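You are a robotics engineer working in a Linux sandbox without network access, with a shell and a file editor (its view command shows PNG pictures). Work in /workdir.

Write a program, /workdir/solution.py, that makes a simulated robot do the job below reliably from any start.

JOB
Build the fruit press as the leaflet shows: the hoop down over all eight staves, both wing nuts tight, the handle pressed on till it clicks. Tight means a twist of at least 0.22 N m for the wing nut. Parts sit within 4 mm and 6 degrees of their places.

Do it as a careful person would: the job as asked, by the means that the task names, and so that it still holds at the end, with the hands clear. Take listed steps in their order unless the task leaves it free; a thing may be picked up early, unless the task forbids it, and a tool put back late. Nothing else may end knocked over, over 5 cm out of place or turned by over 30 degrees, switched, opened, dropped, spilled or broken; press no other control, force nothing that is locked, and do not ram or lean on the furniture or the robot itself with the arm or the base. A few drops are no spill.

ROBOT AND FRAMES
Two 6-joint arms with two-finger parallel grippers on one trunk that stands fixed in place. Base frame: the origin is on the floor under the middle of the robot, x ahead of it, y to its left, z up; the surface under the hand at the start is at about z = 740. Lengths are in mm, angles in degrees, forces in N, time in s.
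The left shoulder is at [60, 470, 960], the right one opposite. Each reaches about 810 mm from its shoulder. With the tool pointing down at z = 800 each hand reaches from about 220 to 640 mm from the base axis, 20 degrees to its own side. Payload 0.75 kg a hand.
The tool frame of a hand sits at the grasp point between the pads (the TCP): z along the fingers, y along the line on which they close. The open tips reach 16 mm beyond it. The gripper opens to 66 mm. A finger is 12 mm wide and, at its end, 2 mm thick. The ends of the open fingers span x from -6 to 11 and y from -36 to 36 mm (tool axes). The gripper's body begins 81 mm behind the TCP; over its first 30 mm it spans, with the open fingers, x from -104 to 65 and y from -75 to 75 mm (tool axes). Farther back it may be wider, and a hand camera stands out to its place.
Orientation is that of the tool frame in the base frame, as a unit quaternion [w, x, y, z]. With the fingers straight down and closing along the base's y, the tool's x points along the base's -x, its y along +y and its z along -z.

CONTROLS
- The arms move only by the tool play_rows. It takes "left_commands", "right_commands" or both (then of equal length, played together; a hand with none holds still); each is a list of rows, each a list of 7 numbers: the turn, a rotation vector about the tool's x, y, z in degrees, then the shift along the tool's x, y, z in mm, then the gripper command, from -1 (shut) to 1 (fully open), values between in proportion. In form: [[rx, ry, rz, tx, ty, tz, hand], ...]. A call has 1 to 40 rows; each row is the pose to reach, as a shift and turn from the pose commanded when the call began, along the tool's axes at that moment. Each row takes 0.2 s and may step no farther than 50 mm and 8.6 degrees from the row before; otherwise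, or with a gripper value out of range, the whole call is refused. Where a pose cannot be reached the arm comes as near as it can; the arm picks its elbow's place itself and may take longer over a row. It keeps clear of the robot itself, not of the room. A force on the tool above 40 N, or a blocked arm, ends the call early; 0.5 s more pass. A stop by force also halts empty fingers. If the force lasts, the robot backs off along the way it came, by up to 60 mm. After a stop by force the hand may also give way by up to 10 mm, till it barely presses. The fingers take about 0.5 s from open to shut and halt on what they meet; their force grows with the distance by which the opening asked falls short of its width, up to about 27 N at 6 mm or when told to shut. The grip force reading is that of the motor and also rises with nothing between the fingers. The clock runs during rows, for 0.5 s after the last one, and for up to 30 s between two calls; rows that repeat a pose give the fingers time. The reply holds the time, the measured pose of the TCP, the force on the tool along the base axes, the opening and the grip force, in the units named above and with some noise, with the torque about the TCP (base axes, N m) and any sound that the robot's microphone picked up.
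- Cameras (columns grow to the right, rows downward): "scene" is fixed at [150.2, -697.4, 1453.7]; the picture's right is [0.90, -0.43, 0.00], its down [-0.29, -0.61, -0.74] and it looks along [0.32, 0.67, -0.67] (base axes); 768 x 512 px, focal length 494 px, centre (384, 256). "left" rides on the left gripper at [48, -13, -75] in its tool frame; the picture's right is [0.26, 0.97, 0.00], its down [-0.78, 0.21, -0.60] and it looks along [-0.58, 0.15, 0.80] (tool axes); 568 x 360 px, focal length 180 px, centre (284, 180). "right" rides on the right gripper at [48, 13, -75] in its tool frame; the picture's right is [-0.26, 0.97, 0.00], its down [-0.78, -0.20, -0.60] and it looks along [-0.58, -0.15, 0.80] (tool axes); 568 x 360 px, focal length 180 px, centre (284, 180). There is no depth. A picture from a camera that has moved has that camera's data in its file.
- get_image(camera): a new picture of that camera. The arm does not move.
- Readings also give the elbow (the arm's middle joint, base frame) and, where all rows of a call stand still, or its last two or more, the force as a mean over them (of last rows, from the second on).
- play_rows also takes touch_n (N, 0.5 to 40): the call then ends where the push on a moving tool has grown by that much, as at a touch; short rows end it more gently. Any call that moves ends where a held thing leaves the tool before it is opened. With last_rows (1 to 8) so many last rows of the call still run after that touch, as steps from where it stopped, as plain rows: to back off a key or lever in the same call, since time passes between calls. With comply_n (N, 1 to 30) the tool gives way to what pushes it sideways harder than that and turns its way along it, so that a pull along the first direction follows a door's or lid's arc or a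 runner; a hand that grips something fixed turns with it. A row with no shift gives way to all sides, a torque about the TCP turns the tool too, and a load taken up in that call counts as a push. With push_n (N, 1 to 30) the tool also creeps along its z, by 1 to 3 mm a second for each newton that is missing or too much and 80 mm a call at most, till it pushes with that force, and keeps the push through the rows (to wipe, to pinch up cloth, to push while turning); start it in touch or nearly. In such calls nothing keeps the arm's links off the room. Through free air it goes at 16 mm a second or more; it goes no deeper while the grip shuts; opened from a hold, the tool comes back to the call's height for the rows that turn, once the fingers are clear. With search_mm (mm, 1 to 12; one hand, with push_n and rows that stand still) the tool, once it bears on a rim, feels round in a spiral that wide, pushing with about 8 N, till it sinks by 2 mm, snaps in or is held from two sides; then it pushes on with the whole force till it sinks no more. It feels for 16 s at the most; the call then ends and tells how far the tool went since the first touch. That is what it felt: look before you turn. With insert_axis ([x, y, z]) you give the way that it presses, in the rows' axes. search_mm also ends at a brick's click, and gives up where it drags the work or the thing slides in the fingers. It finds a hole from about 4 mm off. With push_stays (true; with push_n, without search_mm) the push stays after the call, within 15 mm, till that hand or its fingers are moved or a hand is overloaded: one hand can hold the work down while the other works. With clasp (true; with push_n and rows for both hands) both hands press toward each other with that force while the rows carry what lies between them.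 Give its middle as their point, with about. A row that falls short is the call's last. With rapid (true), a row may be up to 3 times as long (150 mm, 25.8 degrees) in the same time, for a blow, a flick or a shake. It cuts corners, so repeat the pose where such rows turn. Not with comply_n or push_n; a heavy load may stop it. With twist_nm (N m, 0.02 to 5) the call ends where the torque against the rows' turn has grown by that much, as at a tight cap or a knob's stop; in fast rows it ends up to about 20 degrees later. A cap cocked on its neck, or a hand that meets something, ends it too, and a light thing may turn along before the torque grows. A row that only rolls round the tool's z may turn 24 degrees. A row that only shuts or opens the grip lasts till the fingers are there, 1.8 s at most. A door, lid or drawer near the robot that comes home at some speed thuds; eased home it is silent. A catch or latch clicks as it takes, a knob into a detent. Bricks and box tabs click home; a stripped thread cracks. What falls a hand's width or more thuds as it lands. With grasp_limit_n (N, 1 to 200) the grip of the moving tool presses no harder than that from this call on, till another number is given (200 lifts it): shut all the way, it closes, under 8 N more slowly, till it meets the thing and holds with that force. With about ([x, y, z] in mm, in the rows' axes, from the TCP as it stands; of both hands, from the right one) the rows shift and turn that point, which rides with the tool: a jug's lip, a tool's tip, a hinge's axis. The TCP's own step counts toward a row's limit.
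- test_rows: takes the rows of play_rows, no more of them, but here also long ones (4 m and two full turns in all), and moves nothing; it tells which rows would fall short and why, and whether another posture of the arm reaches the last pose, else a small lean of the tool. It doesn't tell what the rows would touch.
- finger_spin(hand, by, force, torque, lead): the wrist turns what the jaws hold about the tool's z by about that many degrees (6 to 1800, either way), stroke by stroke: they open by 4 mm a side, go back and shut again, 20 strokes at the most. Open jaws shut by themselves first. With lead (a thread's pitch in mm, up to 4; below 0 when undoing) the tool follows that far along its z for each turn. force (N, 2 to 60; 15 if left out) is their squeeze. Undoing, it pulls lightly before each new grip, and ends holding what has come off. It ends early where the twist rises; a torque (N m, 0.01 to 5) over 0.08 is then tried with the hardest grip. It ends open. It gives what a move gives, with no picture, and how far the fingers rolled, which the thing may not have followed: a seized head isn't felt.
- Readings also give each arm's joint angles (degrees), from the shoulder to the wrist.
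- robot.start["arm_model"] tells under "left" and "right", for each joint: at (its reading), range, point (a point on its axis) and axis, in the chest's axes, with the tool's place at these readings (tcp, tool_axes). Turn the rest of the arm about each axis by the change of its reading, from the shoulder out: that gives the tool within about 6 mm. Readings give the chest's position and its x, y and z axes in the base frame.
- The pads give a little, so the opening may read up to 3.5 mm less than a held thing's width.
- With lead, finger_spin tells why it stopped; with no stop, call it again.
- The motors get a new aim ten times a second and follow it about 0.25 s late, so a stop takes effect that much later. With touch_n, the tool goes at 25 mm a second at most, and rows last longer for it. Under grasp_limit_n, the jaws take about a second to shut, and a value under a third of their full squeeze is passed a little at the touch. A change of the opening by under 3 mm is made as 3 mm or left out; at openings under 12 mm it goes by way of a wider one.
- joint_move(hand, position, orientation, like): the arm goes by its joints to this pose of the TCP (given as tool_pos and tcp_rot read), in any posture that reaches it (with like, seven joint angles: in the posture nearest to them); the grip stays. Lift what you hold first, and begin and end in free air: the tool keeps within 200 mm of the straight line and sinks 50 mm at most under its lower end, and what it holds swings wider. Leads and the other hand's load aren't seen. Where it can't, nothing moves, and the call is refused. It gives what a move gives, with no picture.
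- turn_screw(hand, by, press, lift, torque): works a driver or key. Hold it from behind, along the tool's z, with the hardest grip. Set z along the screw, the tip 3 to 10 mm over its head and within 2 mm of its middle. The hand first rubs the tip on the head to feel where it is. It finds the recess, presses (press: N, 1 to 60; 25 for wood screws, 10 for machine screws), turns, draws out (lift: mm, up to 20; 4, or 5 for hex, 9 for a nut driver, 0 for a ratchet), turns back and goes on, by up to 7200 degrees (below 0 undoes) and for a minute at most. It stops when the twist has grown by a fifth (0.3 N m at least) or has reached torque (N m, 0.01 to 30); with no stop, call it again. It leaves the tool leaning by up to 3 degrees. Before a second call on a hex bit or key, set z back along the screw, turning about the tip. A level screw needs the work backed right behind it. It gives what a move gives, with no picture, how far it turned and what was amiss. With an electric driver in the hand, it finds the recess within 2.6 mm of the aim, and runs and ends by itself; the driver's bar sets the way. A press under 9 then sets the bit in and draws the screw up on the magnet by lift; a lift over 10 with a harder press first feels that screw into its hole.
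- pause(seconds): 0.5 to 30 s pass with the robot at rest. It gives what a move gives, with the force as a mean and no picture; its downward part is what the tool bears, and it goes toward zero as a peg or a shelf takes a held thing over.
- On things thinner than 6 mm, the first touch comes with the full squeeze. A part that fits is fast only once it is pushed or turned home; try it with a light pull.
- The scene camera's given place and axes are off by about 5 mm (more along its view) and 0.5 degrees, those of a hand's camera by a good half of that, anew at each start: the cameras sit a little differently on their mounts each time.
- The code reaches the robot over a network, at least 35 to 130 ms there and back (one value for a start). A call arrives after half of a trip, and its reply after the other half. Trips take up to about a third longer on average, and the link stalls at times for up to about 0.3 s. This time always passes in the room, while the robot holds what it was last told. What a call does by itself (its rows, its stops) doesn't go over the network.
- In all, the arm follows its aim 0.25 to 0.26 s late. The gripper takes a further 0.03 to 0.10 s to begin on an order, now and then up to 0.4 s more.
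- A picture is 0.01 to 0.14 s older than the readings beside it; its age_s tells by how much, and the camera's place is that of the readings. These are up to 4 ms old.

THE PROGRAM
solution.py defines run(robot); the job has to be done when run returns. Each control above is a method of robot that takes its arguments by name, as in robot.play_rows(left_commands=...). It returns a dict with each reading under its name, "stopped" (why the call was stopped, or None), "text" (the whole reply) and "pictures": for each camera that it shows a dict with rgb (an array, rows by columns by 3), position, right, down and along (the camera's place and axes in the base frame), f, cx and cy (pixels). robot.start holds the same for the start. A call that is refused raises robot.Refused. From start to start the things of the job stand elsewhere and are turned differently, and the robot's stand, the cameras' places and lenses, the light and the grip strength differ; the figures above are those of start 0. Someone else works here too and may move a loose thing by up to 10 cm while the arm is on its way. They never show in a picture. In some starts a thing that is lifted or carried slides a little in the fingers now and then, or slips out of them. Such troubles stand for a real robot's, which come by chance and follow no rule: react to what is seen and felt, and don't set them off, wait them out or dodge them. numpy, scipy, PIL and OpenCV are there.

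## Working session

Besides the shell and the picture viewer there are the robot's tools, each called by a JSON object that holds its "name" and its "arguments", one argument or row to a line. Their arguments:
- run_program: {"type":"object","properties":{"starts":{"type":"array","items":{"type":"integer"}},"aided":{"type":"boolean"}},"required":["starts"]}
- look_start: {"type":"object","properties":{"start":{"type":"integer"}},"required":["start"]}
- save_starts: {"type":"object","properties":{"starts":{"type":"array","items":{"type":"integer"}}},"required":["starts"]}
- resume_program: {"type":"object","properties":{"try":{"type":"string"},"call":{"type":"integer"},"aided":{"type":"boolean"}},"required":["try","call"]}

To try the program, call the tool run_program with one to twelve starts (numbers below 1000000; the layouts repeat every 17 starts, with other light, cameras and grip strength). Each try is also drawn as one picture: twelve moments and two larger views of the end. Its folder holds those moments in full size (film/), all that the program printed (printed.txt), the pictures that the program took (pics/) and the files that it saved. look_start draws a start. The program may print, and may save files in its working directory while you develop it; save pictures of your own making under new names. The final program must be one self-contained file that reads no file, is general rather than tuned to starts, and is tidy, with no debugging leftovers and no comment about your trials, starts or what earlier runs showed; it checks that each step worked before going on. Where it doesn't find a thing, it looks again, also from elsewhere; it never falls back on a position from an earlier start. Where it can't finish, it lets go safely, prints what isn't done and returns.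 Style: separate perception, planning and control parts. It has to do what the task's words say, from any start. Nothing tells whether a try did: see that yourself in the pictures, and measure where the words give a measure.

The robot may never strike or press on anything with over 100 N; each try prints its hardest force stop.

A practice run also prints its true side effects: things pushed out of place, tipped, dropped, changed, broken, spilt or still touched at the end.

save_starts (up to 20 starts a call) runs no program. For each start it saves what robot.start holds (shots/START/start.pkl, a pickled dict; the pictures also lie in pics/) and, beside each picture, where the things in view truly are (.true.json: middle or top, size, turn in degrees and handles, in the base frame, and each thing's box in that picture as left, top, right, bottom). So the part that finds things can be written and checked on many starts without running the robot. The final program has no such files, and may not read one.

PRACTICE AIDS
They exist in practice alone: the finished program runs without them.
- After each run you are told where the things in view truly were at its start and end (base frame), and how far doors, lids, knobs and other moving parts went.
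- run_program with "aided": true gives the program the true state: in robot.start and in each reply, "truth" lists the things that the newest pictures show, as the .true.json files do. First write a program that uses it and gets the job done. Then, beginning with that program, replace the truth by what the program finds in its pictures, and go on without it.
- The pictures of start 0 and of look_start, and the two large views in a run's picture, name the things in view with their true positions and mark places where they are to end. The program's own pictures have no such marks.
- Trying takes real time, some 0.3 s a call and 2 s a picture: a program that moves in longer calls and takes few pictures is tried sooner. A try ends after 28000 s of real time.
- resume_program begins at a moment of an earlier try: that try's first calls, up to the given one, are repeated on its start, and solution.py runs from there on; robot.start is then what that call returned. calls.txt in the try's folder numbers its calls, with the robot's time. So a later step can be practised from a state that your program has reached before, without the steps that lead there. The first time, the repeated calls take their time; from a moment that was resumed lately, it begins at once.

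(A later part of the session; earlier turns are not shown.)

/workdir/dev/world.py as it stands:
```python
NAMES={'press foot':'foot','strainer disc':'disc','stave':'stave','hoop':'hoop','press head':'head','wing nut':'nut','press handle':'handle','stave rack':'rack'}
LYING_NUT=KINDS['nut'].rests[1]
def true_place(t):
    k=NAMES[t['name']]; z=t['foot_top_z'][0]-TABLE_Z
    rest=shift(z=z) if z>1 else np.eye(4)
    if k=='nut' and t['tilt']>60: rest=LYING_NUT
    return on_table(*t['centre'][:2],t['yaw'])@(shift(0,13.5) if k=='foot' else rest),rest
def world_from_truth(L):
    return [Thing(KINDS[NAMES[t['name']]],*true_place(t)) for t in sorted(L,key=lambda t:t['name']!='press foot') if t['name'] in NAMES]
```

```bash
cd /workdir; cat src/f_plan.py
```

```text
# =============================================================================
# Planning: clearances, grasps, routes, and where to draw the foot
# =============================================================================

TRAVEL_MARGIN, STOP_COST = 22.0, 5.0
STATION = (360.0, 0.0, 90.0)
STAND = np.array([(x, y, z) for x in (150, 185) for y in range(-600, 601, 15) for z in (745, 765, 785)], float)


def cloud_of(things):
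    return np.vstack([STAND] + [apply(thing.place, thing.shape.cloud) for thing in things])


def arm_clearance(hand, joints, solid, cloud, limit):
    forearm = elbow_of(hand, joints) @ rot_y(joints[2] - CRANK)
    return min(solid.clearance(forward(hand, joints), cloud, limit), FOREARM_SOLID.clearance(forearm, cloud, limit))


def posture_cost(hand, tools):
    """How awkward the worst of these poses is for the arm; infinite if one is out of reach."""
    reach = max(stretch(hand, tool) for tool in tools)
    if reach > FULL_REACH - 3:
        return np.inf
    joints = np.array([inverse(hand, tool) for tool in tools])
    if not all(allowed(row + way * 1.5) for row in joints for way in (-1, 1)):
        return np.inf
    strains = [(reach - 555) / 25, (40 - joints[:, 4].min()) / 12, (np.abs(joints[:, 5]).max() - 130) / 30,
               np.abs(joints[:, 3]).max() / 70, (joints[:, 1].max() - 62) / 3, angle_between(tools[0][:3, 2], -UP) / 60]
    return (np.maximum(strains, 0) ** 2).sum()


class Berth:
    """A pose in which a thing may be left, on a base or on the table.  The base guides it from the height of entry."""

    def __init__(self, base, local, entry=0.0, cost=0.0):
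        self.base, self.local, self.entry, self.cost = base, local, entry, cost
        self.lift = max(30.0, entry + 20)

    @property
    def place(self):
        return self.base.place @ self.local if self.base else self.local

    def holds(self, thing):
        return thing.seat is self.base and norm(apply(self.place, thing.shape.centre) - thing.centre) < 12


def berths(kind, base, local, entry=0.0, cost=0.0):
    return [Berth(base, local @ same, entry, cost) for same in kind.symmetry]


def pockets(foot):
    return [berths(KINDS["stave"], foot, rot_z(-90) @ same @ shift(0, POCKET_RADIUS, FLOOR_Z), WALL_TOP - FLOOR_Z)
            for same in turns(8)]


def slots(rack):
    return [berths(KINDS["stave"], rack, shift(x, y, 11.5), 14.5) for x, y in RACK_SLOTS]


def all_holds(kind):
    return {(hand, grasp): grasp.cost for hand in HANDS for grasp in kind.grasps}


def nearest_hand(point):
    return min(HANDS, key=lambda hand: norm(point - SHOULDER[hand]))


class Stance:
    """The hand at a berth, to take or leave a thing there: whether it fits, and how wide it may open."""

    def __init__(self, hand, grasp, berth, taking):
        self.hand, self.grasp, self.berth, self.place = hand, grasp, berth, berth.place
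        self.tool, self.cost, self.opening = self.place @ (grasp.approach if taking else grasp.tool), np.inf, None
        if self.tool[2, 2] < -0.4 and stretch(hand, self.tool) < FULL_REACH:
            self.tools = [self.tool, shift(z=berth.lift) @ self.tool, self.tool @ shift(z=-25), self.tool @ shift(z=-55)]
            self.cost = berth.cost + posture_cost(hand, self.tools)

    def check(self, around, own):
        """Adds the cost of tight room, among the things around and at the part itself."""
        whole = np.vstack([around, apply(self.place, own)])
        joints = [inverse(self.hand, tool) for tool in self.tools]
        shut = gripper_solid(self.hand, round(self.grasp.width))
        carried = arm_clearance(self.hand, joints[1], shut, around, 8)
        best = np.inf
        for spare in (36, 24) if self.grasp.skew else (24, 16, 10, 7):
            opening = min(round(self.grasp.width) + spare, 66)
            solid = gripper_solid(self.hand, opening)
            room = min([carried] + [arm_clearance(self.hand, joints[k], solid, whole, 8) for k in (0, 2, 3)])
            cost = ((8 - room) / 3) ** 2 if room > 1.0 else np.inf
            if cost < best:
                best, self.opening = cost, opening
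            if room >= 8 or carried <= 1.0:
                break
        self.cost += best
        return self


def cheapest(stances, around, own, bound=np.inf):
    """The cheapest of the stances that the hand has room for; None if there is none under the bound."""
    best, patience = None, 6
    for stance in sorted(stances, key=lambda stance: stance.cost):
        patience -= best is not None
        if stance.cost >= bound or patience < 0:
            break
        if stance.check(around, own).cost < bound:
            best, bound = stance, stance.cost
    return best


class Errand:
    """The ways to leave a thing at any of some berths: the best stance for each hand and grasp."""

    def __init__(self, kind, targets, around, holds):
        self.kind, self.around, self.ends = kind, around, []
        for (hand, grasp), cost in holds.items():
            end = cheapest([Stance(hand, grasp, berth, False) for berth in targets], around, kind.shape.cloud)
            if end:
                end.cost += cost
                self.ends.append(end)
        self.ends.sort(key=lambda end: end.cost)

    def transfer(self, origins):
        """The cost and the two stances of the best way from one of these berths."""
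        best = np.inf, None, None
        for end in self.ends:
            start = cheapest([Stance(end.hand, end.grasp, berth, True) for berth in origins],
                             self.around, self.kind.shape.cloud, best[0] - end.cost)
            if start:
                best = start.cost + end.cost, start, end
        return best


def plan_transfer(thing, targets, stops, others, last_holds, holds, content):
    """The first transfer on the best way to one of the targets; it is the only one if that costs less than content.

    stops gives berths at which the thing may change hands or grasps, in groups that differ only by its symmetry.
    """
    around, origins = cloud_of(others), berths(thing.kind, None, thing.place, thing.entry)
    errand = Errand(thing.kind, targets, around, last_holds)
    best = errand.transfer(origins)
    for _ in range(2):
        if best[0] < content:
            break
        onward = [(group, errand.transfer(group)[0]) for group in stops()]
        errand = Errand(thing.kind, [Berth(berth.base, berth.local, berth.entry, cost + STOP_COST)
                                     for group, cost in onward if cost < best[0] for berth in group], around, holds)
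        best, content = min(best, errand.transfer(origins), key=lambda way: way[0]), 3 * content
    return best


def sweep(first, second, step=1.5):
    count = int(np.abs((second - first) * (1, 1, 1, 0.6, 0.6, 0.4)).max() / step) + 1
    return [first + (second - first) * (k + 1) / count for k in range(count)]


def postures_near(hand, joints, count):
    """Postures by which an arm may get away from this one: none, the plain ones, or so many chance ones."""
    if count != 1:
        return joints + np.random.default_rng(0).normal((0, -12, 5, 0, 0, 0), (8, 10, 15, 12, 15, 15), (count, 6))
    tool = forward(hand, joints)
    moves = [shift(z=50) @ tool, shift(z=100) @ tool, tool @ shift(z=-70)]
    moves += [shift(*side[:2, 0] * 30, 20) @ tool for side in turns(8)]
    straight = [inverse(hand, moved) for moved in moves if reachable(hand, moved)]
    return straight + [np.clip(posture + (0, -angle, 0, 0, angle, 0), *(JOINT_RANGE + (1, -1)).T)
                       for posture in [joints] + straight[:3] for angle in (9, 18, 30)]


def plan_route(hand, start, goal, solid, cloud, widening):
    """Postures from start to goal that keep clear of the cloud, the more so the farther from the ends; or None."""
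    ends = [(forward(hand, joints)[:3, 3], arm_clearance(hand, joints, solid, cloud, TRAVEL_MARGIN))
            for joints in (start, goal)]

    def clear(joints):
        point = forward(hand, joints)[:3, 3]
        margin = min([TRAVEL_MARGIN] + [room - 3 + widening * max(0, norm(point - end) - 25) for end, room in ends])
        return arm_clearance(hand, joints, solid, cloud, TRAVEL_MARGIN + 1) >= margin

    @functools.cache
    def free(first, second):
        steps = sweep(nodes[first], nodes[second])
        return all(clear(joints) for joints in steps[len(steps) // 2::6] + steps)

    nodes = [start, goal]
    for count in (0, 1, 150):
        nodes += [joints for end in (start, goal) for joints in postures_near(hand, end, count)
                  if allowed(joints) and joints[2] > CRANK + 15 and clear(joints)]
        lengths = norm((np.array(nodes)[:, None] - nodes) * (1, 1, 1, 0.4, 0.4, 0.2), axis=-1) + 2
        for _ in range(400):
            before, route = dijkstra(lengths, indices=1, return_predecessors=True)[1], [0]
            while before[route[-1]] >= 0:
                route.append(before[route[-1]])
            shut = next((leg for leg in zip(route, route[1:]) if not free(*sorted(leg))), None)
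            if len(route) == 1:
                break
            if not shut:
                return [nodes[k] for k in route[1:]]
            lengths[shut] = lengths[shut[::-1]] = 0
    return None


def handy_places(thing, hand, others, front, rest, keep_out=np.zeros((0, 2))):
    """Free places on the table from which a hand can take a thing with ease, each as a group of berths."""
    spots = np.array([(x, y) for x in range(290, 561, 15) for y in range(-555, 511, 15)], float)
    size = norm((apply(rest, thing.shape.vertices) - apply(rest, thing.shape.centre))[:, :2], axis=1).max()
    room = distance_map(np.vstack([cloud_of(others)[:, :2], keep_out]))[cells_of(spots)] - size
    reach = norm(spots - SHOULDER[hand][:2], axis=1)
    cost = ((np.maximum(70 - room, 0) / 20) ** 2 + (np.maximum(np.abs(reach - 420) - 70, 0) / 35) ** 2
            + norm(spots - thing.centre[:2], axis=1) / 300 + (np.maximum(np.abs(spots[:, 1]) - 450, 0) / 70) ** 2)
    cost[(room < 20) | (reach > 600) | (spots[:, 0] - size < max(front + 25, 255))] = np.inf
    groups = []
    for _ in range(7):
        spot, least = spots[cost.argmin()], cost.min()
        for yaw in (0, 35, -35, 70, -70)[:1 if len(thing.kind.symmetry) > 4 else 5] if np.isfinite(least) else ():
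            place = on_table(*spot, heading(spot - SHOULDER[hand][:2]) - 90 + yaw) @ rest
            place = shift(*(spot - apply(place, thing.shape.centre)[:2])) @ place
            groups.append(berths(thing.kind, None, place, 0, least + (yaw / 35) ** 2))
        cost[norm(spots - spot, axis=1) < 70] = np.inf
    return groups


def parked(hand):
    return outward(hand, (235, -SENSE[hand] * 440, 1090))


def overlooking(point, target, roll=0.0):
    """The tool at a point, turned so that the target lies in the clear part of its camera's picture."""
    sight = np.asarray(target, float) - point
    lean = min(angle_between(sight, -UP) - 18, 35)
    return shift(*point) @ rot_z(heading(sight)) @ rot_y(-lean) @ POINTING_DOWN @ rot_z(roll)


def survey_poses(hand):
    """Poses high over the table from which a hand's camera sees all of its half and the middle."""
    mirror = np.array([1, -SENSE[hand], 1])
    return [overlooking(point * mirror, (*target, TABLE_Z + 30) * mirror, roll) for point, target, roll in (
        ((300, 430, 1060), (450, 430), 0), ((420, 330, 1050), (660, 330), 0), ((480, 270, 1050), (500, -40), 25),
        ((300, 330, 1060), (480, 0), 0), ((330, 110, 1050), (520, -60), -30), ((290, 20, 1000), (500, -40), 20))]


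def lookouts(hand, spot, cloud):
    """Poses from which a hand's camera sees a spot from near by, each from another side."""
    for side in (0, 55, -55):
        frame = shift(*spot) @ rot_z(heading(SHOULDER[hand] - spot) + side)
        for distance, height in sorted(itertools.product((70, 130, 200, 280), (130, 190, 260, 330)), key=norm):
            tool = overlooking(apply(frame, (distance, 0, height)), spot)
            if tool[0, 3] > 220 and posture_cost(hand, [tool]) < 5 and arm_clearance(
                    hand, inverse(hand, tool), gripper_solid(hand, 66), cloud, 40) > 30:
                yield tool
                break


FOOTPRINT = np.array([(0, 0, 86), (100, 0, 20), (-100, 0, 20), (0, 102, 14), (0, -102, 14),
                      *[(x, y, 16) for x in (-70, 70) for y in (-70, 70)]], float)
GRID_CORNER, GRID_SIZE, GRID_STEP = np.array([100.0, -700.0]), (200, 350), 4.0


def cells_of(points):
    cells = np.round((points[..., :2] - GRID_CORNER) / GRID_STEP).astype(int)
    return np.clip(cells[..., 0], 0, GRID_SIZE[0] - 1), np.clip(cells[..., 1], 0, GRID_SIZE[1] - 1)


def distance_map(points):
    """How far each spot of the table is from the nearest of the points, seen from above."""
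    free = np.ones(GRID_SIZE, np.uint8)
    free[cells_of(points)] = 0
    return cv2.distanceTransform(free, cv2.DIST_L2, 5) * GRID_STEP


def planar(place):
    return np.array([place[0, 3], place[1, 3], heading(place[:2, 0])])


def spots_on_foot(states, local):
    """Where points of the foot lie for each of its states (x, y, yaw)."""
    spots = (states[..., :1] + 1j * states[..., 1:2]
             + np.exp(1j * np.radians(states[..., 2:])) * (local[:, 0] + 1j * local[:, 1]))
    return np.stack([spots.real, spots.imag], -1)


def foot_room(states, distances):
    return (distances[cells_of(spots_on_foot(states, FOOTPRINT))] - FOOTPRINT[:, 2]).min(-1)


def swept(states):
    """Points round all that the foot covers in these states, with some room to spare."""
    edge = np.vstack([circle(radius + 8, 0, 24)[:, :2] + (x, y) for x, y, radius in FOOTPRINT] + [(0, 0)])
    return spots_on_foot(np.array(states), edge).reshape(-1, 2)


def softly(excess):
    return np.where(excess < 1.5, excess ** 2, 3 * excess - 2.25)


def station_cost(states, stave_hand, front):
    """How badly the foot stands for the work: both posts have to be in reach from straight above."""
    overhang = np.maximum(front + 26 - spots_on_foot(states, FOOTPRINT[-4:])[..., 0].min(-1), 0)
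    posts = spots_on_foot(states, np.array([(POST_X, 0), (-POST_X, 0)]))
    post_reach = np.minimum(*[norm(posts - SHOULDER[hand][:2], axis=-1) for hand in HANDS])
    cost = softly(np.maximum(post_reach - 520, 0) / 12).sum(-1) + (np.maximum(355 - states[..., 0], 0) / 8) ** 2
    for hand in HANDS:
        cost += softly(np.maximum(norm(states[..., :2] - SHOULDER[hand][:2], axis=-1) - 555, 0) / 25)
    toward = SHOULDER[stave_hand][:2] - states[..., :2]
    askew = wrap(np.degrees(np.arctan2(toward[..., 1], toward[..., 0])) - states[..., 2], 180)
    return cost + (np.maximum(np.abs(askew) - 10, 0) / 25) ** 2 + (overhang / 3) ** 2


def drawn(states, angles, ways, count):
    """The foot's states, 10 mm apart, as its rim is pinched at these angles and drawn these ways."""
    path = [states + 0.0 * np.stack([angles + ways] * 3, -1)]
    for _ in range(count):
        radial = np.radians(path[-1][..., 2] + angles)
        spin = 10 * np.sin(np.radians(ways) - radial) * RIM_RADIUS / (RIM_RADIUS ** 2 + 100.0 ** 2)
        path.append(path[-1] + np.stack([10 * np.cos(np.radians(ways)) + spin * RIM_RADIUS * np.sin(radial),
                                         10 * np.sin(np.radians(ways)) - spin * RIM_RADIUS * np.cos(radial),
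                                         np.degrees(spin)], -1))
    return np.stack(path, -2)


def best_rim_stance(foot, hand, angle, around):
    """The best pinch on the foot's rim at this angle; one that is skew to the rim slips more easily."""
    stances = []
    for skew, yaw in itertools.product((0, 7, 14, 21), (90, -90)):
        for grasp in pinch("rim", (0, 0, 0), yaw, 6, 5, range(-30, 31, 10), (skew / 6) ** 2, best=0):
            grasp.tool = grasp.approach = rot_z(angle) @ shift(RIM_RADIUS, 0, RIM_TOP - 4) @ rot_y(skew) @ grasp.tool
            stances.append(Stance(hand, grasp, Berth(None, foot.place, 0, grasp.cost), True))
    return cheapest(stances, around, foot.shape.cloud)


def has_room(stance, place, around, margin):
    tool = place @ stance.grasp.tool
    return reachable(stance.hand, shift(z=40) @ tool) and reachable(stance.hand, tool) and arm_clearance(
        stance.hand, inverse(stance.hand, tool), gripper_solid(stance.hand, stance.opening), around, 20) > margin


def too_soft(hand, paths, angles, ways):
    """Where a pull runs too far across the line to the shoulder: an arm is soft that way, the more so far out."""
    radial = np.radians(paths[..., 2] + angles[..., None])
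    offsets = paths[..., 0] + 1j * paths[..., 1] + RIM_RADIUS * np.exp(1j * radial) - complex(*SHOULDER[hand][:2])
    across = np.abs(np.sin(np.angle(offsets) - np.radians(ways)[:, None]))
    return np.maximum.accumulate(across > (410 / np.abs(offsets)) ** 2, -1)


def plan_draw(foot, fixed, loose, stave_hand, front):
    """The best next pull on the foot: its stance, the states on the way, and the things that lie in it; or None."""
    angles, ways = np.arange(0, 360, 10.0), np.arange(0, 360, 4.0)
    fixed = cloud_of(fixed)
    paths = drawn(planar(foot.place), angles[:, None], ways, 30)
    cost = station_cost(paths, stave_hand, front)
    cost[cost > cost[0, 0, 0] - 1.5] = np.inf
    cost += 0.03 * np.arange(31)
    room = foot_room(paths, distance_map(fixed))
    cost[np.minimum.accumulate(room, -1) < min(25, room[0, 0, 0] - 2)] = np.inf
    touched = {}
    for thing in loose:
        room = foot_room(paths, distance_map(apply(thing.place, thing.shape.cloud)))
        touched[thing] = np.minimum.accumulate(room, -1) < min(22, room[0, 0, 0] - 2)
        cost += touched[thing] * {"nut": 0.3, "disc": 0.3}.get(thing.name, 4.0)
    cost = np.array([np.where(too_soft(hand, paths, angles[:, None], ways), np.inf, cost) for hand in HANDS])
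    stances = {}
    while np.isfinite(cost.min()):
        side, row, way, count = np.unravel_index(cost.argmin(), cost.shape)
        if (side, row) not in stances:
            stance = stances[side, row] = best_rim_stance(foot, HANDS[side], angles[row], fixed)
            cost[side, row] += 0.6 * max(stance.cost - 5, 0) if stance else np.inf
            continue
        stance, path = stances[side, row], paths[row, way, :count + 1]
        cramped = [k for k, state in enumerate(path) if not has_room(stance, on_table(*state), fixed, 10)]
        if not cramped:
            return stance, path, [thing for thing in touched if touched[thing][row, way, count]]
        cost[side, row, np.arange(way - 2, way + 3) % len(ways), cramped[0]:] = np.inf
    return None
```

```bash
cd /workdir; cat src/h_control.py; cat dev/devtools.py dev/e12.py
```

```text
# =============================================================================
# Control: the arms, the grippers and the cameras
# =============================================================================

class Trouble(Exception):
    """A step did not go as it should."""


class Stopped(Trouble):
    """A move ended early."""


class Unfinished(Exception):
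    """The job cannot be carried on."""


class OutOfReach(Unfinished):
    """No hand can bring a thing where it should go."""


def tool_of(reply, hand):
    w, x, y, z = reply[hand + "_tcp_rot"]
    return pose(Rotation.from_quat([x, y, z, w]).as_matrix(), reply[hand + "_tool_pos"])


def true_tool(hand, joints, errors):
    """Where the tool is at these readings, given the errors of the joints, the stand and the tool."""
    return shift(*errors[6:9]) @ forward(hand, joints + errors[:6]) @ shift(*errors[9:])


def lag_of(joints, way):
    """How far the aims lead the joints by weight and friction when these move up (1) or down (-1)."""
    load = 0.0025 * (1.2 * UPPER_ARM * math.sin(math.radians(joints[1] + CRANK))
                     + 0.7 * FOREARM * math.sin(math.radians(joints[1] + joints[2])))
    return np.array([0, -0.3 - load, -0.35, 0, -0.15, 0]) + way * np.array([0.12, 0.85 * max(load - 0.3, 0.1), 0.25, 0, 0, 0.1])


class Arm:
    """One arm.  Poses are true ones, as far as the errors of its readings are known."""

    def __init__(self, robot, hand):
        self.robot, self.hand = robot, hand
        self.errors, self.trim, self.way = np.zeros(12), np.zeros(6), np.zeros(6)
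        self.read(robot.start)
        self.aim = self.wanted = self.joints
        self.opening, self.load = 66.0, None
        self.grasp = self.held = self.mount = self.given_mount = None

    @property
    def tool(self):
        return true_tool(self.hand, self.joints, self.errors)

    @property
    def rolled(self):
        """The aim of the last joint, counted about the tool's z."""
        return SENSE[self.hand] * self.aim[5]

    def joints_for(self, tool):
        return inverse(self.hand, shift(*-self.errors[6:9]) @ tool @ shift(*-self.errors[9:])) - self.errors[:6]

    def lead_for(self, force):
        """How far the aims have to lead the joints for the fingertips to push with this force."""
        return jacobian(self.hand, self.joints, FINGERTIP)[:3].T @ force / STIFFNESS

    def read(self, reply):
        self.reply, self.joints = reply, inverse(self.hand, tool_of(reply, self.hand))
        self.gap = max(reply[self.hand + "_finger_gap"], 0.0)
        self.force = np.array(reply[self.hand + "_contact_force"])
        self.torque = reply[self.hand + "_wrist_torque"][2]

    def call(self, name, **arguments):
        try:
            self.read(getattr(self.robot, name)(**arguments))
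        except self.robot.Refused as refusal:
            raise Trouble(f"{name} was refused: {refusal}") from refusal
        return self.reply

    def jump(self, joints):
        """Goes to a posture by the robot's own joint move, after which its aim is known exactly."""
        tool = forward(self.hand, joints)
        x, y, z, w = Rotation.from_matrix(tool[:3, :3]).as_quat().tolist()
        self.call("joint_move", hand=self.hand, position=tool[:3, 3].tolist(), orientation=[w, x, y, z])
        self.aim = self.wanted = joints

    def play(self, aims, **options):
        """Runs through the aims, one a row."""
        while aims:
            start, rows = inv(forward(self.hand, self.aim)), []
            for aim in aims[:40]:
                change = twist(start @ forward(self.hand, aim))
                if rows and norm(change[3:]) > 172:
                    break
                rows.append([*change[3:].tolist(), *change[:3].tolist(), self.opening / 33.0 - 1])
            reply = self.call("play_rows", **{self.hand + "_commands": rows}, **options)
            if reply["stopped"] or "out of reach" in reply["text"]:
                self.aim, self.wanted, self.trim = self.joints, self.joints, np.zeros(6)
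                raise Stopped(reply["stopped"] or "a pose was out of reach")
            self.aim, aims = aims[len(rows) - 1], aims[len(rows):]

    def follow(self, postures, stride=36.0, **options):
        """Runs through the postures on straight lines of the joints."""
        aims, last = [], self.aim
        for posture in np.clip(postures, *AIM_RANGE.T):
            for count in itertools.count(1):
                leg = [last + (posture - last) * k / count for k in range(count + 1)]
                tools = [forward(self.hand, joints) for joints in leg]
                steps = np.array([twist(inv(a) @ b) for a, b in zip(tools, tools[1:])])
                if norm(steps[:, :3], axis=1).max() < stride and norm(steps[:, 3:], axis=1).max() < 8.2:
                    break
            aims, last = aims + leg[1:], posture
        self.play(aims, **options)

    def glide(self, postures):
        """Runs through postures at speed."""
        self.trim = 0.5 * self.trim
        legs = zip([self.joints] + postures, postures)
        self.follow([end + self.trim + lag_of(end, np.sign(end - start)) for start, end in legs])
        self.way = np.sign(postures[-1] - ([self.joints] + postures)[-2])
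        self.wanted = postures[-1]
        self.trim += 0.4 * (self.wanted - self.joints)

    def step(self, target, gain=0.6, stride=12.0, **options):
        """Goes straight to a pose; the aim leads by the joints' friction and by what they have lagged so far."""
        start = true_tool(self.hand, self.wanted, self.errors)
        count = int(norm(target[:3, 3] - start[:3, 3]) / 25) + 1
        line = [self.joints_for(between(start, target, k / count)) for k in range(count + 1)]
        way = np.where(np.abs(line[-1] - self.joints) > 0.12, np.sign(line[-1] - self.joints), self.way)
        line = line if (way != self.way)[:3].any() and norm(target[:3, 3] - start[:3, 3]) > 6 else line[1:]
        self.follow([joints + self.trim + lag_of(joints, way) for joints in line], stride, **options)
        self.wanted, self.way = line[-1], way
        self.trim = np.clip(self.trim + gain * (self.wanted - self.joints), -MOST_TRIM, MOST_TRIM)

    def haul(self, target, force):
        """Goes slowly to a pose against a force.  The aim must not lead too far, or the arm counts as blocked."""
        inward = unit((SHOULDER[self.hand] - target[:3, 3]) * (1, 1, 0))
        across = np.cross(UP, inward) * (force @ np.cross(UP, inward))
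        self.wanted = self.joints_for(target)
        for share in np.linspace(0, 1, 11):
            aim = self.wanted + self.lead_for(force - share * across) + lag_of(self.wanted, np.array([0, 1, 0, 0, 0, 0]))
            if norm((forward(self.hand, aim) - forward(self.hand, self.joints))[:3, 3]) < MOST_LAG:
                break
        self.follow([aim], stride=5)

    def miss(self, target, point):
        return apply(self.tool, point) - apply(target, point)

    def settle(self, target, point=FINGERTIP, across=1.0, upward=2.0, tries=5):
        """Steps to a pose till a point of the tool is as near to its place as asked."""
        for _ in range(tries):
            self.step(target)
            miss = self.miss(target, point)
            if norm(miss[:2]) < across and abs(miss[2]) < upward:
                return True
        return False

    def ease(self):
        """Aims where the arm is, so that it neither creeps nor presses."""
        self.wanted, self.trim, self.way = self.joints, np.zeros(6), np.zeros(6)
        self.follow([self.joints + lag_of(self.joints, self.way)])

    def grip(self, opening, **options):
        self.opening = float(np.clip(opening, 0, 66))
        self.play([self.aim] * 2, **options)
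        return self.gap

    def roll(self, angle, stride, **options):
        """Turns the last joint alone."""
        count = math.ceil(abs(angle - self.rolled) / stride)
        self.play([np.r_[self.aim[:5], last] for last in np.linspace(self.aim[5], SENSE[self.hand] * angle, count + 1)[1:]],
                  **options)
        self.wanted = np.r_[self.wanted[:5], self.aim[5]]

    def lift(self, height):
        tool = self.tool
        for step in (8, 18):
            self.step(shift(z=step) @ tool, stride=6)
        self.settle(shift(z=height) @ tool, across=8, upward=5, tries=3)

    def lower(self, tool, depth, point):
        """Goes down from a pose by small steps, till it is that much lower or meets something."""
        for sunk in np.linspace(0, depth, int(depth / 3.5) + 2)[1:]:
            self.step(shift(z=-sunk) @ tool, gain=0.5)
        target, stalls = shift(z=-depth) @ tool, 0
        while self.miss(target, point)[2] > 2.0 and stalls < 3:
            before = self.miss(target, point)[2]
            self.step(target, gain=0.5)
            stalls += before - self.miss(target, point)[2] < 0.7

    def release(self, opening):
        """Opens the fingers and draws them straight back."""
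        self.ease()
        self.grip(opening)
        self.load, tool = None, self.tool
        self.step(tool @ shift(z=-22))
        self.step(tool @ shift(z=-55), stride=30)

    def withdraw(self):
        """Gets a little clear of the work: upward with a load, backward without."""
        self.ease()
        for length in (40, 20):
            tool = shift(z=length) @ self.tool if self.load else self.tool @ shift(z=-length)
            if reachable(self.hand, tool):
                return self.step(tool)
        return None

    def look(self):
        picture = self.robot.get_image(camera=self.hand)["pictures"][self.hand]
        self.joints = inverse(self.hand, camera_of(picture) @ inv(self.given_mount))
        view = View(picture, self.tool @ self.mount, self.tool, self.gap)
        view.hand, view.joints = self.hand, self.joints
        return view

    def find_mount(self):
        """Finds where the camera truly sits, from the fingers in its first picture."""
        view, tool = View(self.robot.start["pictures"][self.hand]), tool_of(self.robot.start, self.hand)
        self.given_mount = inv(tool) @ view.camera
        fit = Fit([view], jaws_shape(self.gap), tool, spread(tool, (2.5, 2.5, 4), 0.3, view.camera),
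                  blurs=(10, 7, 5, 3, 2, 1, 1))
        self.mount = inv(fit.place) @ view.camera
        return fit.support


STIFFNESS = np.array([1.35, 3.5, 2.8, 0.6, 0.8, 0.3])
AIM_RANGE = np.array([[-70, 110], [-75, 69.7], [CRANK + 6, 170], [-130, 130], [5, 125.5], [-174, 174]])
MOST_LAG = 74.0
MOST_TRIM = np.array([1.2, 2.2, 2.2, 2.5, 2.0, 2.0])


import pickle, time, os, glob
np.set_printoptions(precision=1, suppress=True, linewidth=200)
exec(open('/workdir/dev/world.py').read())
class Spy:
    """Wraps the robot: logs every call, keeps the newest truth."""
    def __init__(s, robot):
        global SPY; SPY=s
        s.r=robot; s.start=robot.start; s.Refused=robot.Refused; s.truth=robot.start.get('truth'); s.n=0; s.out=open('log.txt','w')
    def __getattr__(s, name):
        def f(**k):
            r=getattr(s.r,name)(**k); s.n+=1
            if 'truth' in r: s.truth=r['truth']
            extra=[l for l in r['text'].split('\n') if not re.match(r'(left|right)_|chest|t:|taken|(left|right) joints allow|stops so far|every row',l)]
            keys=[k for k in r if not re.match(r'(left|right)_|chest|t$|text|stopped|pictures|truth',k)]
            if extra or keys: log('   #',name,extra,{k:r[k] for k in keys})
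            return r
        return f
def log(*a): _print(SPY.n,*[round(float(x),2) if isinstance(x,(float,np.floating)) else x for x in a],file=SPY.out,flush=True)
_print=print
def print(*a): log('!!',*a); _print(SPY.n,*a,flush=True)
def keep(view,name,**k):
    ok,png=cv2.imencode('.png',view.rgb.astype(np.uint8))
    pickle.dump(dict(png=png,camera=view.camera,tool=view.tool,gap=view.gap,f=view.f,middle=view.middle,hand=view.hand,joints=view.joints,truth=SPY.truth,**k),open(name+'.view','wb'))
def shape_name(s): return [k for k in KINDS if KINDS[k].shape is s][0]
def tr(name,near):
    L=sorted([t for t in SPY.truth or [] if NAMES.get(t['name'])==name],key=lambda t:norm(t['centre']-near))[:1]
    return [(t['centre'],t['yaw'],t['tilt']) for t in L]
QUIET=[0]
def wrapf(owner,name,before=None,after=None,quiet=False):
    f=owner[name] if isinstance(owner,dict) else getattr(owner,name)
    def g(*a,**k):
        if before: before(*a,**k)
        QUIET[0]+=quiet
        try: r=f(*a,**k)
        finally: QUIET[0]-=quiet
        if after: after(r,*a,**k)
        return r
    if isinstance(owner,dict): owner[name]=g
    else: setattr(owner,name,g)
G=globals()
def a_track(f,view,thing,others,*a,**k):
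    if QUIET[0]: return
    log('track',thing.name,f.support,int(f.seen),'moved',apply(f.place,thing.shape.centre)-thing.centre,turn_of(f.place@inv(thing.place)))
    keep(view,f'{SPY.n:04d}_{thing.name}',kind=thing.name,prior=thing.place,rest=thing.rest,doubt=thing.doubt,place=f.place,others=[(shape_name(s),p) for s,p in others],hidden=np.packbits(view.hidden))
def a_held(f,view,thing,grasp,held):
    log('held',thing.name,f.support,int(f.seen),twist(inv(view.tool)@f.place@grasp.tool))
    keep(view,f'{SPY.n:04d}_held_{thing.name}',kind=thing.name,prior=view.tool@held,grasp=grasp.tool,place=f.place,others=[])
def a_spun(f,view,nut,*a):
    log('spun',f.support,f.place[:3,3],heading(f.place[:2,0]),tr('nut',nut.centre)); keep(view,f'{SPY.n:04d}_spun',kind='nut',prior=nut.place,place=f.place,others=[])
def a_find(t,kind,views,things,**k):
    log('find',kind.name,len(views),t and (t.centre,round(heading(t.place[:2,0])),round(angle_between(t.place[:3,2],UP)),tr(kind.name,t.centre)))
    for v in views:
        if not hasattr(v,'kept'): v.kept=1; keep(v,f'{v.n:04d}_look')
def a_look(v,*a): v.n=SPY.n
wrapf(G,'track',after=a_track); wrapf(G,'track_held',after=a_held); wrapf(G,'track_spun',after=a_spun); wrapf(G,'find',after=a_find,quiet=True)
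wrapf(G,'calibrate',after=lambda e,*a:log('errors',e),quiet=True); wrapf(Arm,'look',after=a_look)
def a_step(r,arm,target,*a,**k):
    p=apply(arm.held,(0,0,0)) if arm.load else FINGERTIP
    log('  step to',apply(target,p),'miss',arm.miss(target,p),'F',arm.force,'gap',arm.gap)
wrapf(Arm,'step',after=a_step)
wrapf(Arm,'grip',after=lambda r,arm,o,**k:log('  grip',o,r))
wrapf(Arm,'roll',after=lambda r,arm,*a,**k:log('  roll',arm.rolled,SENSE[arm.hand]*arm.joints[5],'T',arm.torque,'F',arm.force,'z',apply(arm.tool,(0,0,16))))
wrapf(Arm,'haul',after=lambda r,arm,t,f:log('  haul',f,arm.force,apply(arm.tool,FINGERTIP)))
wrapf(Hands,'grasp',before=lambda H,t,s:log('== GRASP',t.name,s.hand,s.grasp.name,s.grasp.lean,s.grasp.skew,'cost',s.cost,'open',s.opening,t.centre))
wrapf(Hands,'leave',before=lambda H,s:log('== LEAVE',s.berth.base and s.berth.base.name,'cost',s.cost,'open',s.opening,s.place[:3,3]))
def a_check(r,H,arm,t): log('== LEFT',t.name,t.centre,round(heading(t.place[:2,0])),tr(t.name,t.centre),'foot',tr('foot',t.centre))
wrapf(Hands,'check',after=a_check)
def save(J):
    H=J.hands; T=H.things
    things=[{**{k:v for k,v in t.__dict__.items() if k not in('kind','shape','seat')},'seat':T.index(t.seat) if t.seat else None} for t in T]
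    arms={h:{k:v for k,v in a.__dict__.items() if k not in('robot','load','grasp','reply')} for h,a in H.arms.items()}
    pickle.dump(dict(things=things,arms=arms,front=H.front,steps=len(J.steps),n=SPY.n),open(f'ckpt_{SPY.n}.pkl','wb')); log('checkpoint')
wrapf(G,'plan_transfer',before=lambda *a:(save(JOB) if SPY.n!=getattr(JOB,'saved',0) and not any(x.load for x in JOB.hands.arms.values()) else 0,setattr(JOB,'saved',SPY.n)))
wrapf(Job,'persist',before=lambda J,step:(log('===== STEP',step.__name__),J.hands.things and save(J)))
wrapf(Hands,'screw',before=lambda *a:save(JOB)); wrapf(Hands,'draw',before=lambda *a:save(JOB))
def run(robot):
    global JOB
    robot=Spy(robot)
    if robot.start.get('t',9)<1: JOB=Job(robot)
    else:
        d=pickle.load(open('/workdir/runs/'+open('/workdir/dev/resume.txt').read().strip(),'rb')); SPY.n=d['n']
        Arm.__init__=lambda s,r,h:s.__dict__.update(d['arms'][h],robot=r,load=None,grasp=None)
        JOB=Job(robot); H=JOB.hands; H.front=d['front']; JOB.steps=JOB.steps[-d['steps']:]
        H.things=[Thing(KINDS[t['name']],t['place']) for t in d['things']]
        for t,p in zip(H.things,d['things']): t.__dict__.update(p); t.seat=None if p['seat'] is None else H.things[p['seat']]
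    t0=time.process_time()
    try: JOB.run()
    finally: log('cpu',time.process_time()-t0)
def press(H,t):
    save(JOB)
    top=apply(t.place,(0,0,23)); h=nearest_hand(top); arm=H.arms[h]
    for lean in range(0,40,2):
        T=outward(h,top,lean)@shift(*-FINGERTIP)
        if stretch(h,shift(z=30)@T)<580: break
    log('press',h,lean); arm.grip(0); H.travel(arm,shift(z=30)@T); H.observe(arm.look(),t,arm,shifts=3); T[:3,3]+=apply(t.place,(0,0,23))-top
    arm.settle(shift(z=6)@T)
    for z in range(2,-30,-2):
        try: arm.step(shift(z=z)@T,gain=0)
        except Stopped as e: log(e); break
        arm.look(); log('z',z,tr('handle',t.centre))
        if arm.force[2]>33: break
    arm.ease(); arm.step(shift(z=30)@T); H.observe(arm.look(),t,arm,shifts=3); log(tr('handle',t.centre),tr('head',t.centre),t.place[:3,3],t.seat.place[:3,3])
Hands.press=press
```

```bash
cd /workdir; cat src/i_hands.py src/j_job.py
```

```text
class Hands:
    """Takes and leaves things with either arm, and keeps track of where they are."""

    def __init__(self, robot):
        self.arms = {hand: Arm(robot, hand) for hand in HANDS}
        self.things, self.front = [], 270.0

    def all(self, name):
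        return [thing for thing in self.things if thing.name == name]

    def others(self, *things):
        return [item for item in self.things if item not in things]

    def riders(self, thing):
        """All that sits on a thing."""
        return [rider for item in self.things if item.seat is thing for rider in [item, *self.riders(item)]]

    def relocate(self, thing, place, doubt):
        change = place @ inv(thing.place)
        for item in [thing, *self.riders(thing)]:
            item.place = change @ item.place
        thing.doubt = doubt

    def observe(self, view, thing, arm, **doubts):
        """Corrects a thing's place from a view, if that shows it."""
        fit = track(view, thing, nearby(thing, self.others(arm.load)), **doubts)
        shown = fit.support > 0.4 and fit.seen > 25
        if shown:
            self.relocate(thing, fit.place, 1.5)
        return shown

    def park(self, arm):
        if norm(twist(inv(arm.tool) @ parked(arm.hand))) > 40:
            self.go(arm, parked(arm.hand))

    def travel(self, arm, target):
        self.park(self.arms[other(arm.hand)])
        self.go(arm, target)

    def go(self, arm, target):
        blocks = gripper_blocks(arm.hand, arm.gap if arm.load else arm.opening)
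        if arm.load:
            blocks += [(placed(arm.held, block), 0.0) for block in arm.load.shape.boxes]
        start, goal, cloud = inverse(arm.hand, arm.tool), inverse(arm.hand, target), cloud_of(self.others(arm.load))
        for widening in (0.12, 0.04, 0.0):
            route = plan_route(arm.hand, start, goal, Solid(blocks), cloud, widening)
            if route:
                return arm.glide([arm.joints_for(forward(arm.hand, joints)) for joints in route])
        raise Trouble("there is no clear way")

    def views_from(self, hand, tools):
        for tool in tools:
            self.travel(self.arms[hand], tool)
            yield self.arms[hand].look()

    def survey(self):
        return [view for hand in HANDS for view in self.views_from(hand, survey_poses(hand))]

    def views_round(self, hand, spot):
        return self.views_from(hand, lookouts(hand, spot, cloud_of(self.others(self.arms[hand].load))))

    def search(self, kind, known, spot, views):
        """Looks for a part near a spot, then all over the table."""
        for hand in sorted(HANDS, key=lambda hand: norm(spot - SHOULDER[hand])):
            views += self.views_round(hand, spot)
            found = views and find(kind, views, known)
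            if found:
                return found
        found = find(kind, views + self.survey(), known)
        if not found:
            raise Unfinished(f"the {kind.name} is nowhere to be seen")
        return found

    def refind(self, thing):
        spot = np.array([*thing.centre[:2], TABLE_Z + 0.6 * thing.shape.vertices[:, 2].max()])
        found = self.search(thing.kind, self.others(thing, *self.riders(thing)), spot, [])
        same = min(thing.kind.symmetry, key=lambda same: norm(turn_of(inv(found.place @ same) @ thing.place)))
        self.relocate(thing, found.place @ same, 5.0)
        thing.rest, thing.seat, thing.entry, thing.lost = found.rest @ same, None, 0.0, False

    def grasp(self, thing, stance):
        """Goes to a thing, looks at it from near by, and shuts the fingers on it."""
        arm, grasp = self.arms[stance.hand], stance.grasp
        same = min(thing.kind.symmetry, key=lambda same: norm(turn_of(inv(thing.place @ same) @ stance.place)))
        thing.place, thing.rest = thing.place @ same, thing.rest @ same
        arm.opening = stance.opening
        self.travel(arm, thing.place @ grasp.approach @ shift(z=-55))
        for back in (55, 25):
            if back < 55:
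                arm.settle(thing.place @ grasp.approach @ shift(z=-back), across=2.5, upward=5, tries=2)
            view = arm.look()
            if thing.seat:
                self.observe(view, thing.seat, arm)
            thing.lost = not self.observe(view, thing, arm)
            if thing.lost:
                raise Trouble(f"the {thing.name} is not where it was")
        arm.settle(thing.place @ grasp.approach @ shift(z=-10), across=2.0, upward=4, tries=3)
        arm.settle(thing.place @ grasp.approach, across=1.5, upward=1.5)
        arm.ease()
        if not -4.5 < arm.grip(0) - grasp.width < 4:
            thing.doubt = 8.0
            arm.release(stance.opening)
            raise Trouble(f"the fingers did not get the {thing.name}")
        arm.load, arm.grasp, arm.held = thing, grasp, inv(grasp.tool) if grasp.skew else inv(arm.tool) @ thing.place

    def take(self, thing, stance):
        self.grasp(thing, stance)
        thing.seat, thing.entry = None, 0.0
        self.arms[stance.hand].lift(stance.berth.lift)

    def sight(self, arm, base):
        """Looks at the held thing and at the base that it is to go on."""
        view = arm.look()
        fit = track_held(view, arm.load, arm.grasp, arm.held)
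        if fit.support > 0.4:
            arm.held = inv(view.tool) @ fit.place
        view.hide([(arm.load.shape, view.tool @ arm.held)], 2)
        return base is None or self.observe(view, base, arm)

    def enter(self, arm, berth):
        """Lowers the held thing till the base guides it, or tries again a little to one side."""
        lip = (0, 0, BAR_LOW if arm.load.name == "head" else 0)

        def tool_at(height):
            return shift(*nudge, height) @ berth.place @ inv(arm.held)

        for nudge in ((0, 0), (0, 0), (1.2, 0), (-1.2, 0), (0, 1.2), (0, -1.2)):
            arm.settle(tool_at(berth.entry + 8), apply(arm.held, lip), across=1.5, upward=3, tries=4)
            self.sight(arm, berth.base)
            arm.settle(tool_at(berth.entry + 4), apply(arm.held, lip), across=0.9, upward=2.5, tries=4)
            arm.lower(tool_at(berth.entry + 4), min(berth.entry + 4, 10), apply(arm.held, lip))
            if not berth.entry:
                return
            self.sight(arm, berth.base)
            if (apply(arm.tool @ arm.held, lip) - apply(berth.place, lip))[2] < berth.entry - 2:
                return
            arm.ease()
        raise Trouble(f"the {arm.load.name} does not go in")

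    def leave(self, stance):
        """Sets the held thing down at a berth, and lets go."""
        arm, berth = self.arms[stance.hand], stance.berth
        thing = arm.load
        self.travel(arm, shift(z=berth.lift) @ berth.place @ inv(arm.held))
        self.sight(arm, berth.base)
        self.enter(arm, berth)
        if berth.entry > 6:
            arm.step(shift(z=-3) @ berth.place @ inv(arm.held), gain=0, stride=4)
        thing.put(berth.place, berth.base, berth.entry)
        arm.release(stance.opening)
        self.check(arm, thing)

    def check(self, arm, thing):
        """Makes sure by sight that a thing sits where it was left."""
        for view in itertools.chain([arm.look()], self.views_round(arm.hand, thing.centre)):
            if thing.seat:
                self.observe(view, thing.seat, arm)
            else:
                thing.doubt = 4.0
            fit = track(view, thing, nearby(thing, self.things), shifts=2.5, turns=2.0)
            if fit.support > 0.4 and not thing.seat:
                return self.relocate(thing, fit.place, 2.0)
            if fit.support > 0.4 and sits_alike(thing, fit.place):
                return None
        thing.lost = True
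        raise Trouble(f"the {thing.name} does not sit as it should")

    def stops(self, thing):
        """Berths at which a thing may wait on its way, in groups."""
        if thing.name == "stave":
            free = [group for group in pockets(*self.all("foot")) + slots(*self.all("rack"))
                    if not any(group[0].holds(stave) for stave in self.all("stave"))]
            return free
        return [group for hand in HANDS for rest in thing.kind.rests
                for group in handy_places(thing, hand, self.others(thing), self.front, rest)]

    def bring(self, thing, targets, last_holds=None):
        """Brings a thing to one of some berths, by way of stops where no one grasp serves both ends."""
        holds = all_holds(thing.kind)
        last_holds, content = last_holds or holds, 14.0
        for _ in range(10):
            _, start, end = plan_transfer(thing, targets, lambda: self.stops(thing), self.others(thing),
                                          last_holds, holds, content)
            if not start:
                raise OutOfReach(f"the {thing.name} cannot be brought to its place")
            try:
                self.take(thing, start)
                self.leave(end)
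                if end.berth in targets:
                    return
                content += 15
            except Trouble as trouble:
                print(f"Trying again: {trouble}.")
                for costs in (holds, last_holds) * (not thing.lost):
                    for hand, grasp in costs:
                        costs[hand, grasp] += (hand == start.hand) * ((grasp is start.grasp) + (grasp.name == start.grasp.name))
                self.recover()
        raise Unfinished(f"the {thing.name} could not be put in its place")

    def set_down(self, arm):
        """Frees a hand by leaving its thing at the nearest stop."""
        thing = arm.load
        thing.place = arm.tool @ arm.held
        errand = Errand(thing.kind, sum(self.stops(thing), []), cloud_of(self.others(thing)), {(arm.hand, arm.grasp): 0})
        if not errand.ends:
            raise Unfinished(f"there is no place for the {thing.name}")
        self.leave(errand.ends[0])

    def recover(self):
        """After trouble: empties the hands, draws them back, and finds what is lost."""
        for _ in range(3):
            try:
                for arm in self.arms.values():
                    if arm.load and arm.gap < arm.grasp.width - 6:
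                        arm.load.place, arm.load.lost, arm.load = arm.tool @ arm.held, True, None
                    if norm(arm.tool[:3, 3] - parked(arm.hand)[:3, 3]) > 40:
                        arm.withdraw()
                    if arm.load:
                        self.set_down(arm)
                for thing in self.things:
                    if thing.lost:
                        self.refind(thing)
                return
            except Trouble as trouble:
                print(f"Trying again: {trouble}.")
        raise Unfinished("the hands could not be freed")

    def draw(self, foot, stance, path):
        """Draws the foot by its rim toward the end of a path, as far as it and the hand have room."""
        arm, around = self.arms[stance.hand], cloud_of(self.others(foot))
        distances = distance_map(around)
        self.grasp(foot, stance)
        end = apply(on_table(*path[-1]) @ stance.grasp.tool, FINGERTIP)
        end[2] = apply(arm.tool, FINGERTIP)[2]
        course, pull, stalls = unit(end - apply(arm.tool, FINGERTIP)), 10.0, 0
        least_room = min(foot_room(planar(foot.place), distances) - 4, 10)
        while stalls < 5 and foot_room(planar(foot.place), distances) > least_room:
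            here, tool = apply(arm.tool, FINGERTIP), foot.levelled() @ stance.grasp.tool
            way, length = unit((end - here) * (1, 1, 0)), min((end - here) @ course, 15)
            tool = shift(*np.r_[(here + way * length)[:2], end[2]] - apply(tool, FINGERTIP)) @ tool
            if length < 4 or not has_room(stance, tool @ inv(stance.grasp.tool), around, 2):
                break
            try:
                arm.haul(tool, pull * way - np.clip(1.5 * (here[2] - end[2]), 0, 5) * UP)
            except Stopped:
                stalls = 5
            advance = (apply(arm.tool, FINGERTIP) - here) @ way
            pull += min(0.3 * (0.6 * length - advance), 35 - norm(arm.force))
            stalls += advance < 2
            self.relocate(foot, arm.tool @ arm.held, 3.0)
            self.observe(arm.look(), foot, arm, turns=2.0)
            arm.held = inv(arm.tool) @ foot.place
        arm.load = None
        arm.haul(arm.tool, np.zeros(3))
        arm.release(stance.opening)
        self.check(arm, foot)

    def straddle(self, arm, nut):
        """Turns the open hand back, then sets the half-shut fingers on either side of the nut's wings."""
        arm.grip(66)
        arm.roll(-75, 22)
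        fit = track_spun(arm.look(), nut)
        nut.lost = fit.support < 0.4
        if nut.lost:
            raise Trouble("the nut is not on its post")
        nut.place = fit.place
        askew = wrap(heading((inv(arm.tool) @ nut.place)[:2, 0]), 180)
        if abs(askew) > 30:
            arm.roll(arm.rolled + askew, 22)
        level = swing(arm.tool[:3, 2], -UP) @ pose(arm.tool[:3, :3])
        arm.settle(shift(*nut.place[:3, 3] + 24.5 * UP) @ level, (0, 0, 16), across=2, upward=2, tries=6)
        arm.grip(23)

    def screw(self, arm, nut, head):
        """Runs a nut down onto the bar in half turns and tightens it."""
        frictions = []
        for _ in range(24):
            self.straddle(arm, nut)
            try:
                arm.roll(150, 5.7, twist_nm=0.12)
                frictions.append(arm.torque)
                continue
            except Stopped:
                tight = np.median(frictions or [0.1]) + TIGHT
            while arm.torque < tight and arm.rolled < 165:
                arm.roll(arm.rolled + 2.5, 2.5)
            done = arm.torque >= tight
            arm.roll(arm.rolled - 14, 3.5)
            if done:
                arm.grip(66)
                nut.place = track_spun(arm.look(), nut).place
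                arm.withdraw()
                if nut.place[2, 3] > head.place[2, 3] + BAR_TOP + 4:
                    raise Trouble("the nut is stuck above the bar")
                return
        raise Trouble("the nut does not come tight")


TIGHT = 0.33


# =============================================================================
# The job's steps
# =============================================================================

class Job:
    """The steps of the leaflet, after those that bring the work within reach."""

    def __init__(self, robot):
        self.hands = Hands(robot)
        self.steps = [(self.find_parts, "finding the parts"), (self.lay_out_nuts, "laying out the nuts"),
                      (self.draw_foot, "drawing the foot near"), (self.fit_disc, "the strainer disc"),
                      (self.fit_staves, "the staves"), (self.fit_hoop, "the hoop"), (self.fit_head, "the head"),
                      (self.fit_nuts, "the wing nuts"), (self.fit_handle, "the handle")]

    def one(self, name):
        return self.hands.all(name)[0]

    def run(self):
        try:
            while self.steps:
                self.persist(self.steps[0][0])
                self.steps.pop(0)
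            print("The press is built.")
        except Unfinished as reason:
            print(f"Stopped, because {reason}. Not done: {', '.join(name for _, name in self.steps)}.")
        for arm in self.hands.arms.values():
            try:
                self.hands.park(arm)
            except Trouble as trouble:
                print(f"The {arm.hand} hand stays where it is: {trouble}.")

    def persist(self, step):
        for _ in range(4):
            try:
                return step()
            except Trouble as trouble:
                print(f"Trying again: {trouble}.")
                self.hands.recover()
        raise Unfinished("a step failed four times")

    def find_parts(self):
        hands, middle = self.hands, np.array([480.0, 0.0, TABLE_Z + 130])
        for arm in hands.arms.values():
            arm.find_mount()
            arm.jump(inverse(arm.hand, parked(arm.hand)))
        hands.things, views = [], hands.survey()
        for doubts in ({"shifts": 5.0, "turns": 3.0}, {}):
            foot = find(KINDS["foot"], views, [], **doubts)
            errors = foot and calibrate(views, foot)
        if not errors:
            raise Trouble("the foot is not seen well enough")
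        for hand in HANDS:
            hands.arms[hand].errors = errors[hand]
        hands.things, hands.front = [foot], table_front(views)
        for name in ("rack", "head", "hoop", "handle", "nut", "nut", "disc"):
            thing = find(KINDS[name], views, hands.things) or hands.search(KINDS[name], hands.things, middle, views)
            hands.things.append(thing)
            for slot in slots(thing) if name == "rack" else ():
                hands.things.append(Thing(KINDS["stave"], slot[0].place))
                hands.things[-1].put(slot[0].place, thing, slot[0].entry)
        for thing in hands.things:
            thing.doubt = 2.0 if thing.seat else 6.0

    def put_aside(self, thing, sides, path):
        """Stands a thing off the foot's path, where one of these hands can take it; tells whether that could be done."""
        hands = self.hands
        places = [berth for hand in sides for group in handy_places(
            thing, hand, hands.others(thing), hands.front, UPRIGHT, swept(path)) for berth in group]
        try:
            hands.bring(thing, places)
        except OutOfReach:
            return False
        return True

    def lay_out_nuts(self):
        """Stands one nut up on either side, while things can still be handed across the middle of the table."""
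        path = [(*spot, yaw) for y in (-60, 40) for yaw in (60, 90, 120)
                for spot in np.linspace(planar(self.one("foot").place)[:2], (STATION[0], y), 5)]
        for hand, nut in zip(HANDS, sorted(self.hands.all("nut"), key=lambda nut: -nut.centre[1])):
            self.put_aside(nut, [hand], path)

    def draw_foot(self):
        """Draws the foot to where both its posts can be reached from above."""
        hands, foot, rack = self.hands, self.one("foot"), self.one("rack")
        fixed = [rack, *hands.all("stave")]
        for _ in range(10):
            plan = plan_draw(foot, fixed, hands.others(foot, *fixed), nearest_hand(rack.centre), hands.front)
            if not plan:
                return
            stance, path, in_the_way = plan
            for thing in in_the_way:
                sides = [nearest_hand(thing.centre)] if thing.name == "nut" else HANDS
                if not self.put_aside(thing, sides, [*path, STATION]):
                    fixed.append(thing)
            if not in_the_way:
                hands.draw(foot, stance, path)

    def fit_disc(self):
        disc = self.one("disc")
        self.hands.bring(disc, berths(disc.kind, self.one("foot"), shift(z=FLOOR_Z), WALL_TOP - FLOOR_Z))

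    def fit_staves(self):
        """Fills every other pocket first, the far ones before the near ones."""
        hands, foot = self.hands, self.one("foot")
        shoulder = SHOULDER[nearest_hand(self.one("rack").centre)]
        ring, fitted = pockets(foot), []
        for k in sorted(range(8), key=lambda k: (k % 2, -norm(ring[k][0].place[:3, 3] - shoulder))):
            def effort(stave):
                holds = all_holds(stave.kind)
                cost = plan_transfer(stave, ring[k], list, hands.others(stave), holds, holds, np.inf)[0]
                return min(cost, 100) - norm(stave.centre - shoulder) / 40

            if not any(ring[k][0].holds(stave) for stave in hands.all("stave")):
                loose = [stave for stave in hands.all("stave") if stave.seat is not foot]
                hands.bring(min(loose, key=effort), ring[k])

    def fit_hoop(self):
        foot = self.one("foot")
        self.hands.bring(self.one("hoop"), [Berth(foot, rot_z(22.5) @ same @ shift(z=HOOP_Z), 15) for same in turns(8)])

    def fit_head(self):
        head = self.one("head")
        self.hands.bring(head, berths(head.kind, self.one("foot"), shift(z=SHOULDER_Z - BAR_LOW), POST_TOP - SHOULDER_Z))

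    def fit_nuts(self):
        hands, foot = self.hands, self.one("foot")
        upright = next(grasp for grasp in KINDS["nut"].grasps if grasp.lean == 0)
        for x in (POST_X, -POST_X):
            post = [Berth(foot, shift(x, 0, POST_TOP - 5) @ same, 5) for same in turns(18)]
            hand = nearest_hand(post[0].place[:3, 3])
            nut = min(hands.all("nut"), key=lambda nut: (not post[0].holds(nut), nut.seat is foot,
                                                         norm(nut.centre - SHOULDER[hand])))
            if not post[0].holds(nut):
                hands.bring(nut, post, {(hand, upright): 0.0})
            if not nut.fast:
                hands.travel(hands.arms[hand], outward(hand, nut.place[:3, 3] + 45 * UP, roll=-75))
                hands.screw(hands.arms[hand], nut, self.one("head"))
                nut.fast = True

    def fit_handle(self):
        handle, head = self.one("handle"), self.one("head")
        self.hands.bring(handle, berths(handle.kind, head, shift(z=PEG_TOP - 8), 8))
        self.hands.press(handle)


def run(robot):
    Job(robot).run()
```

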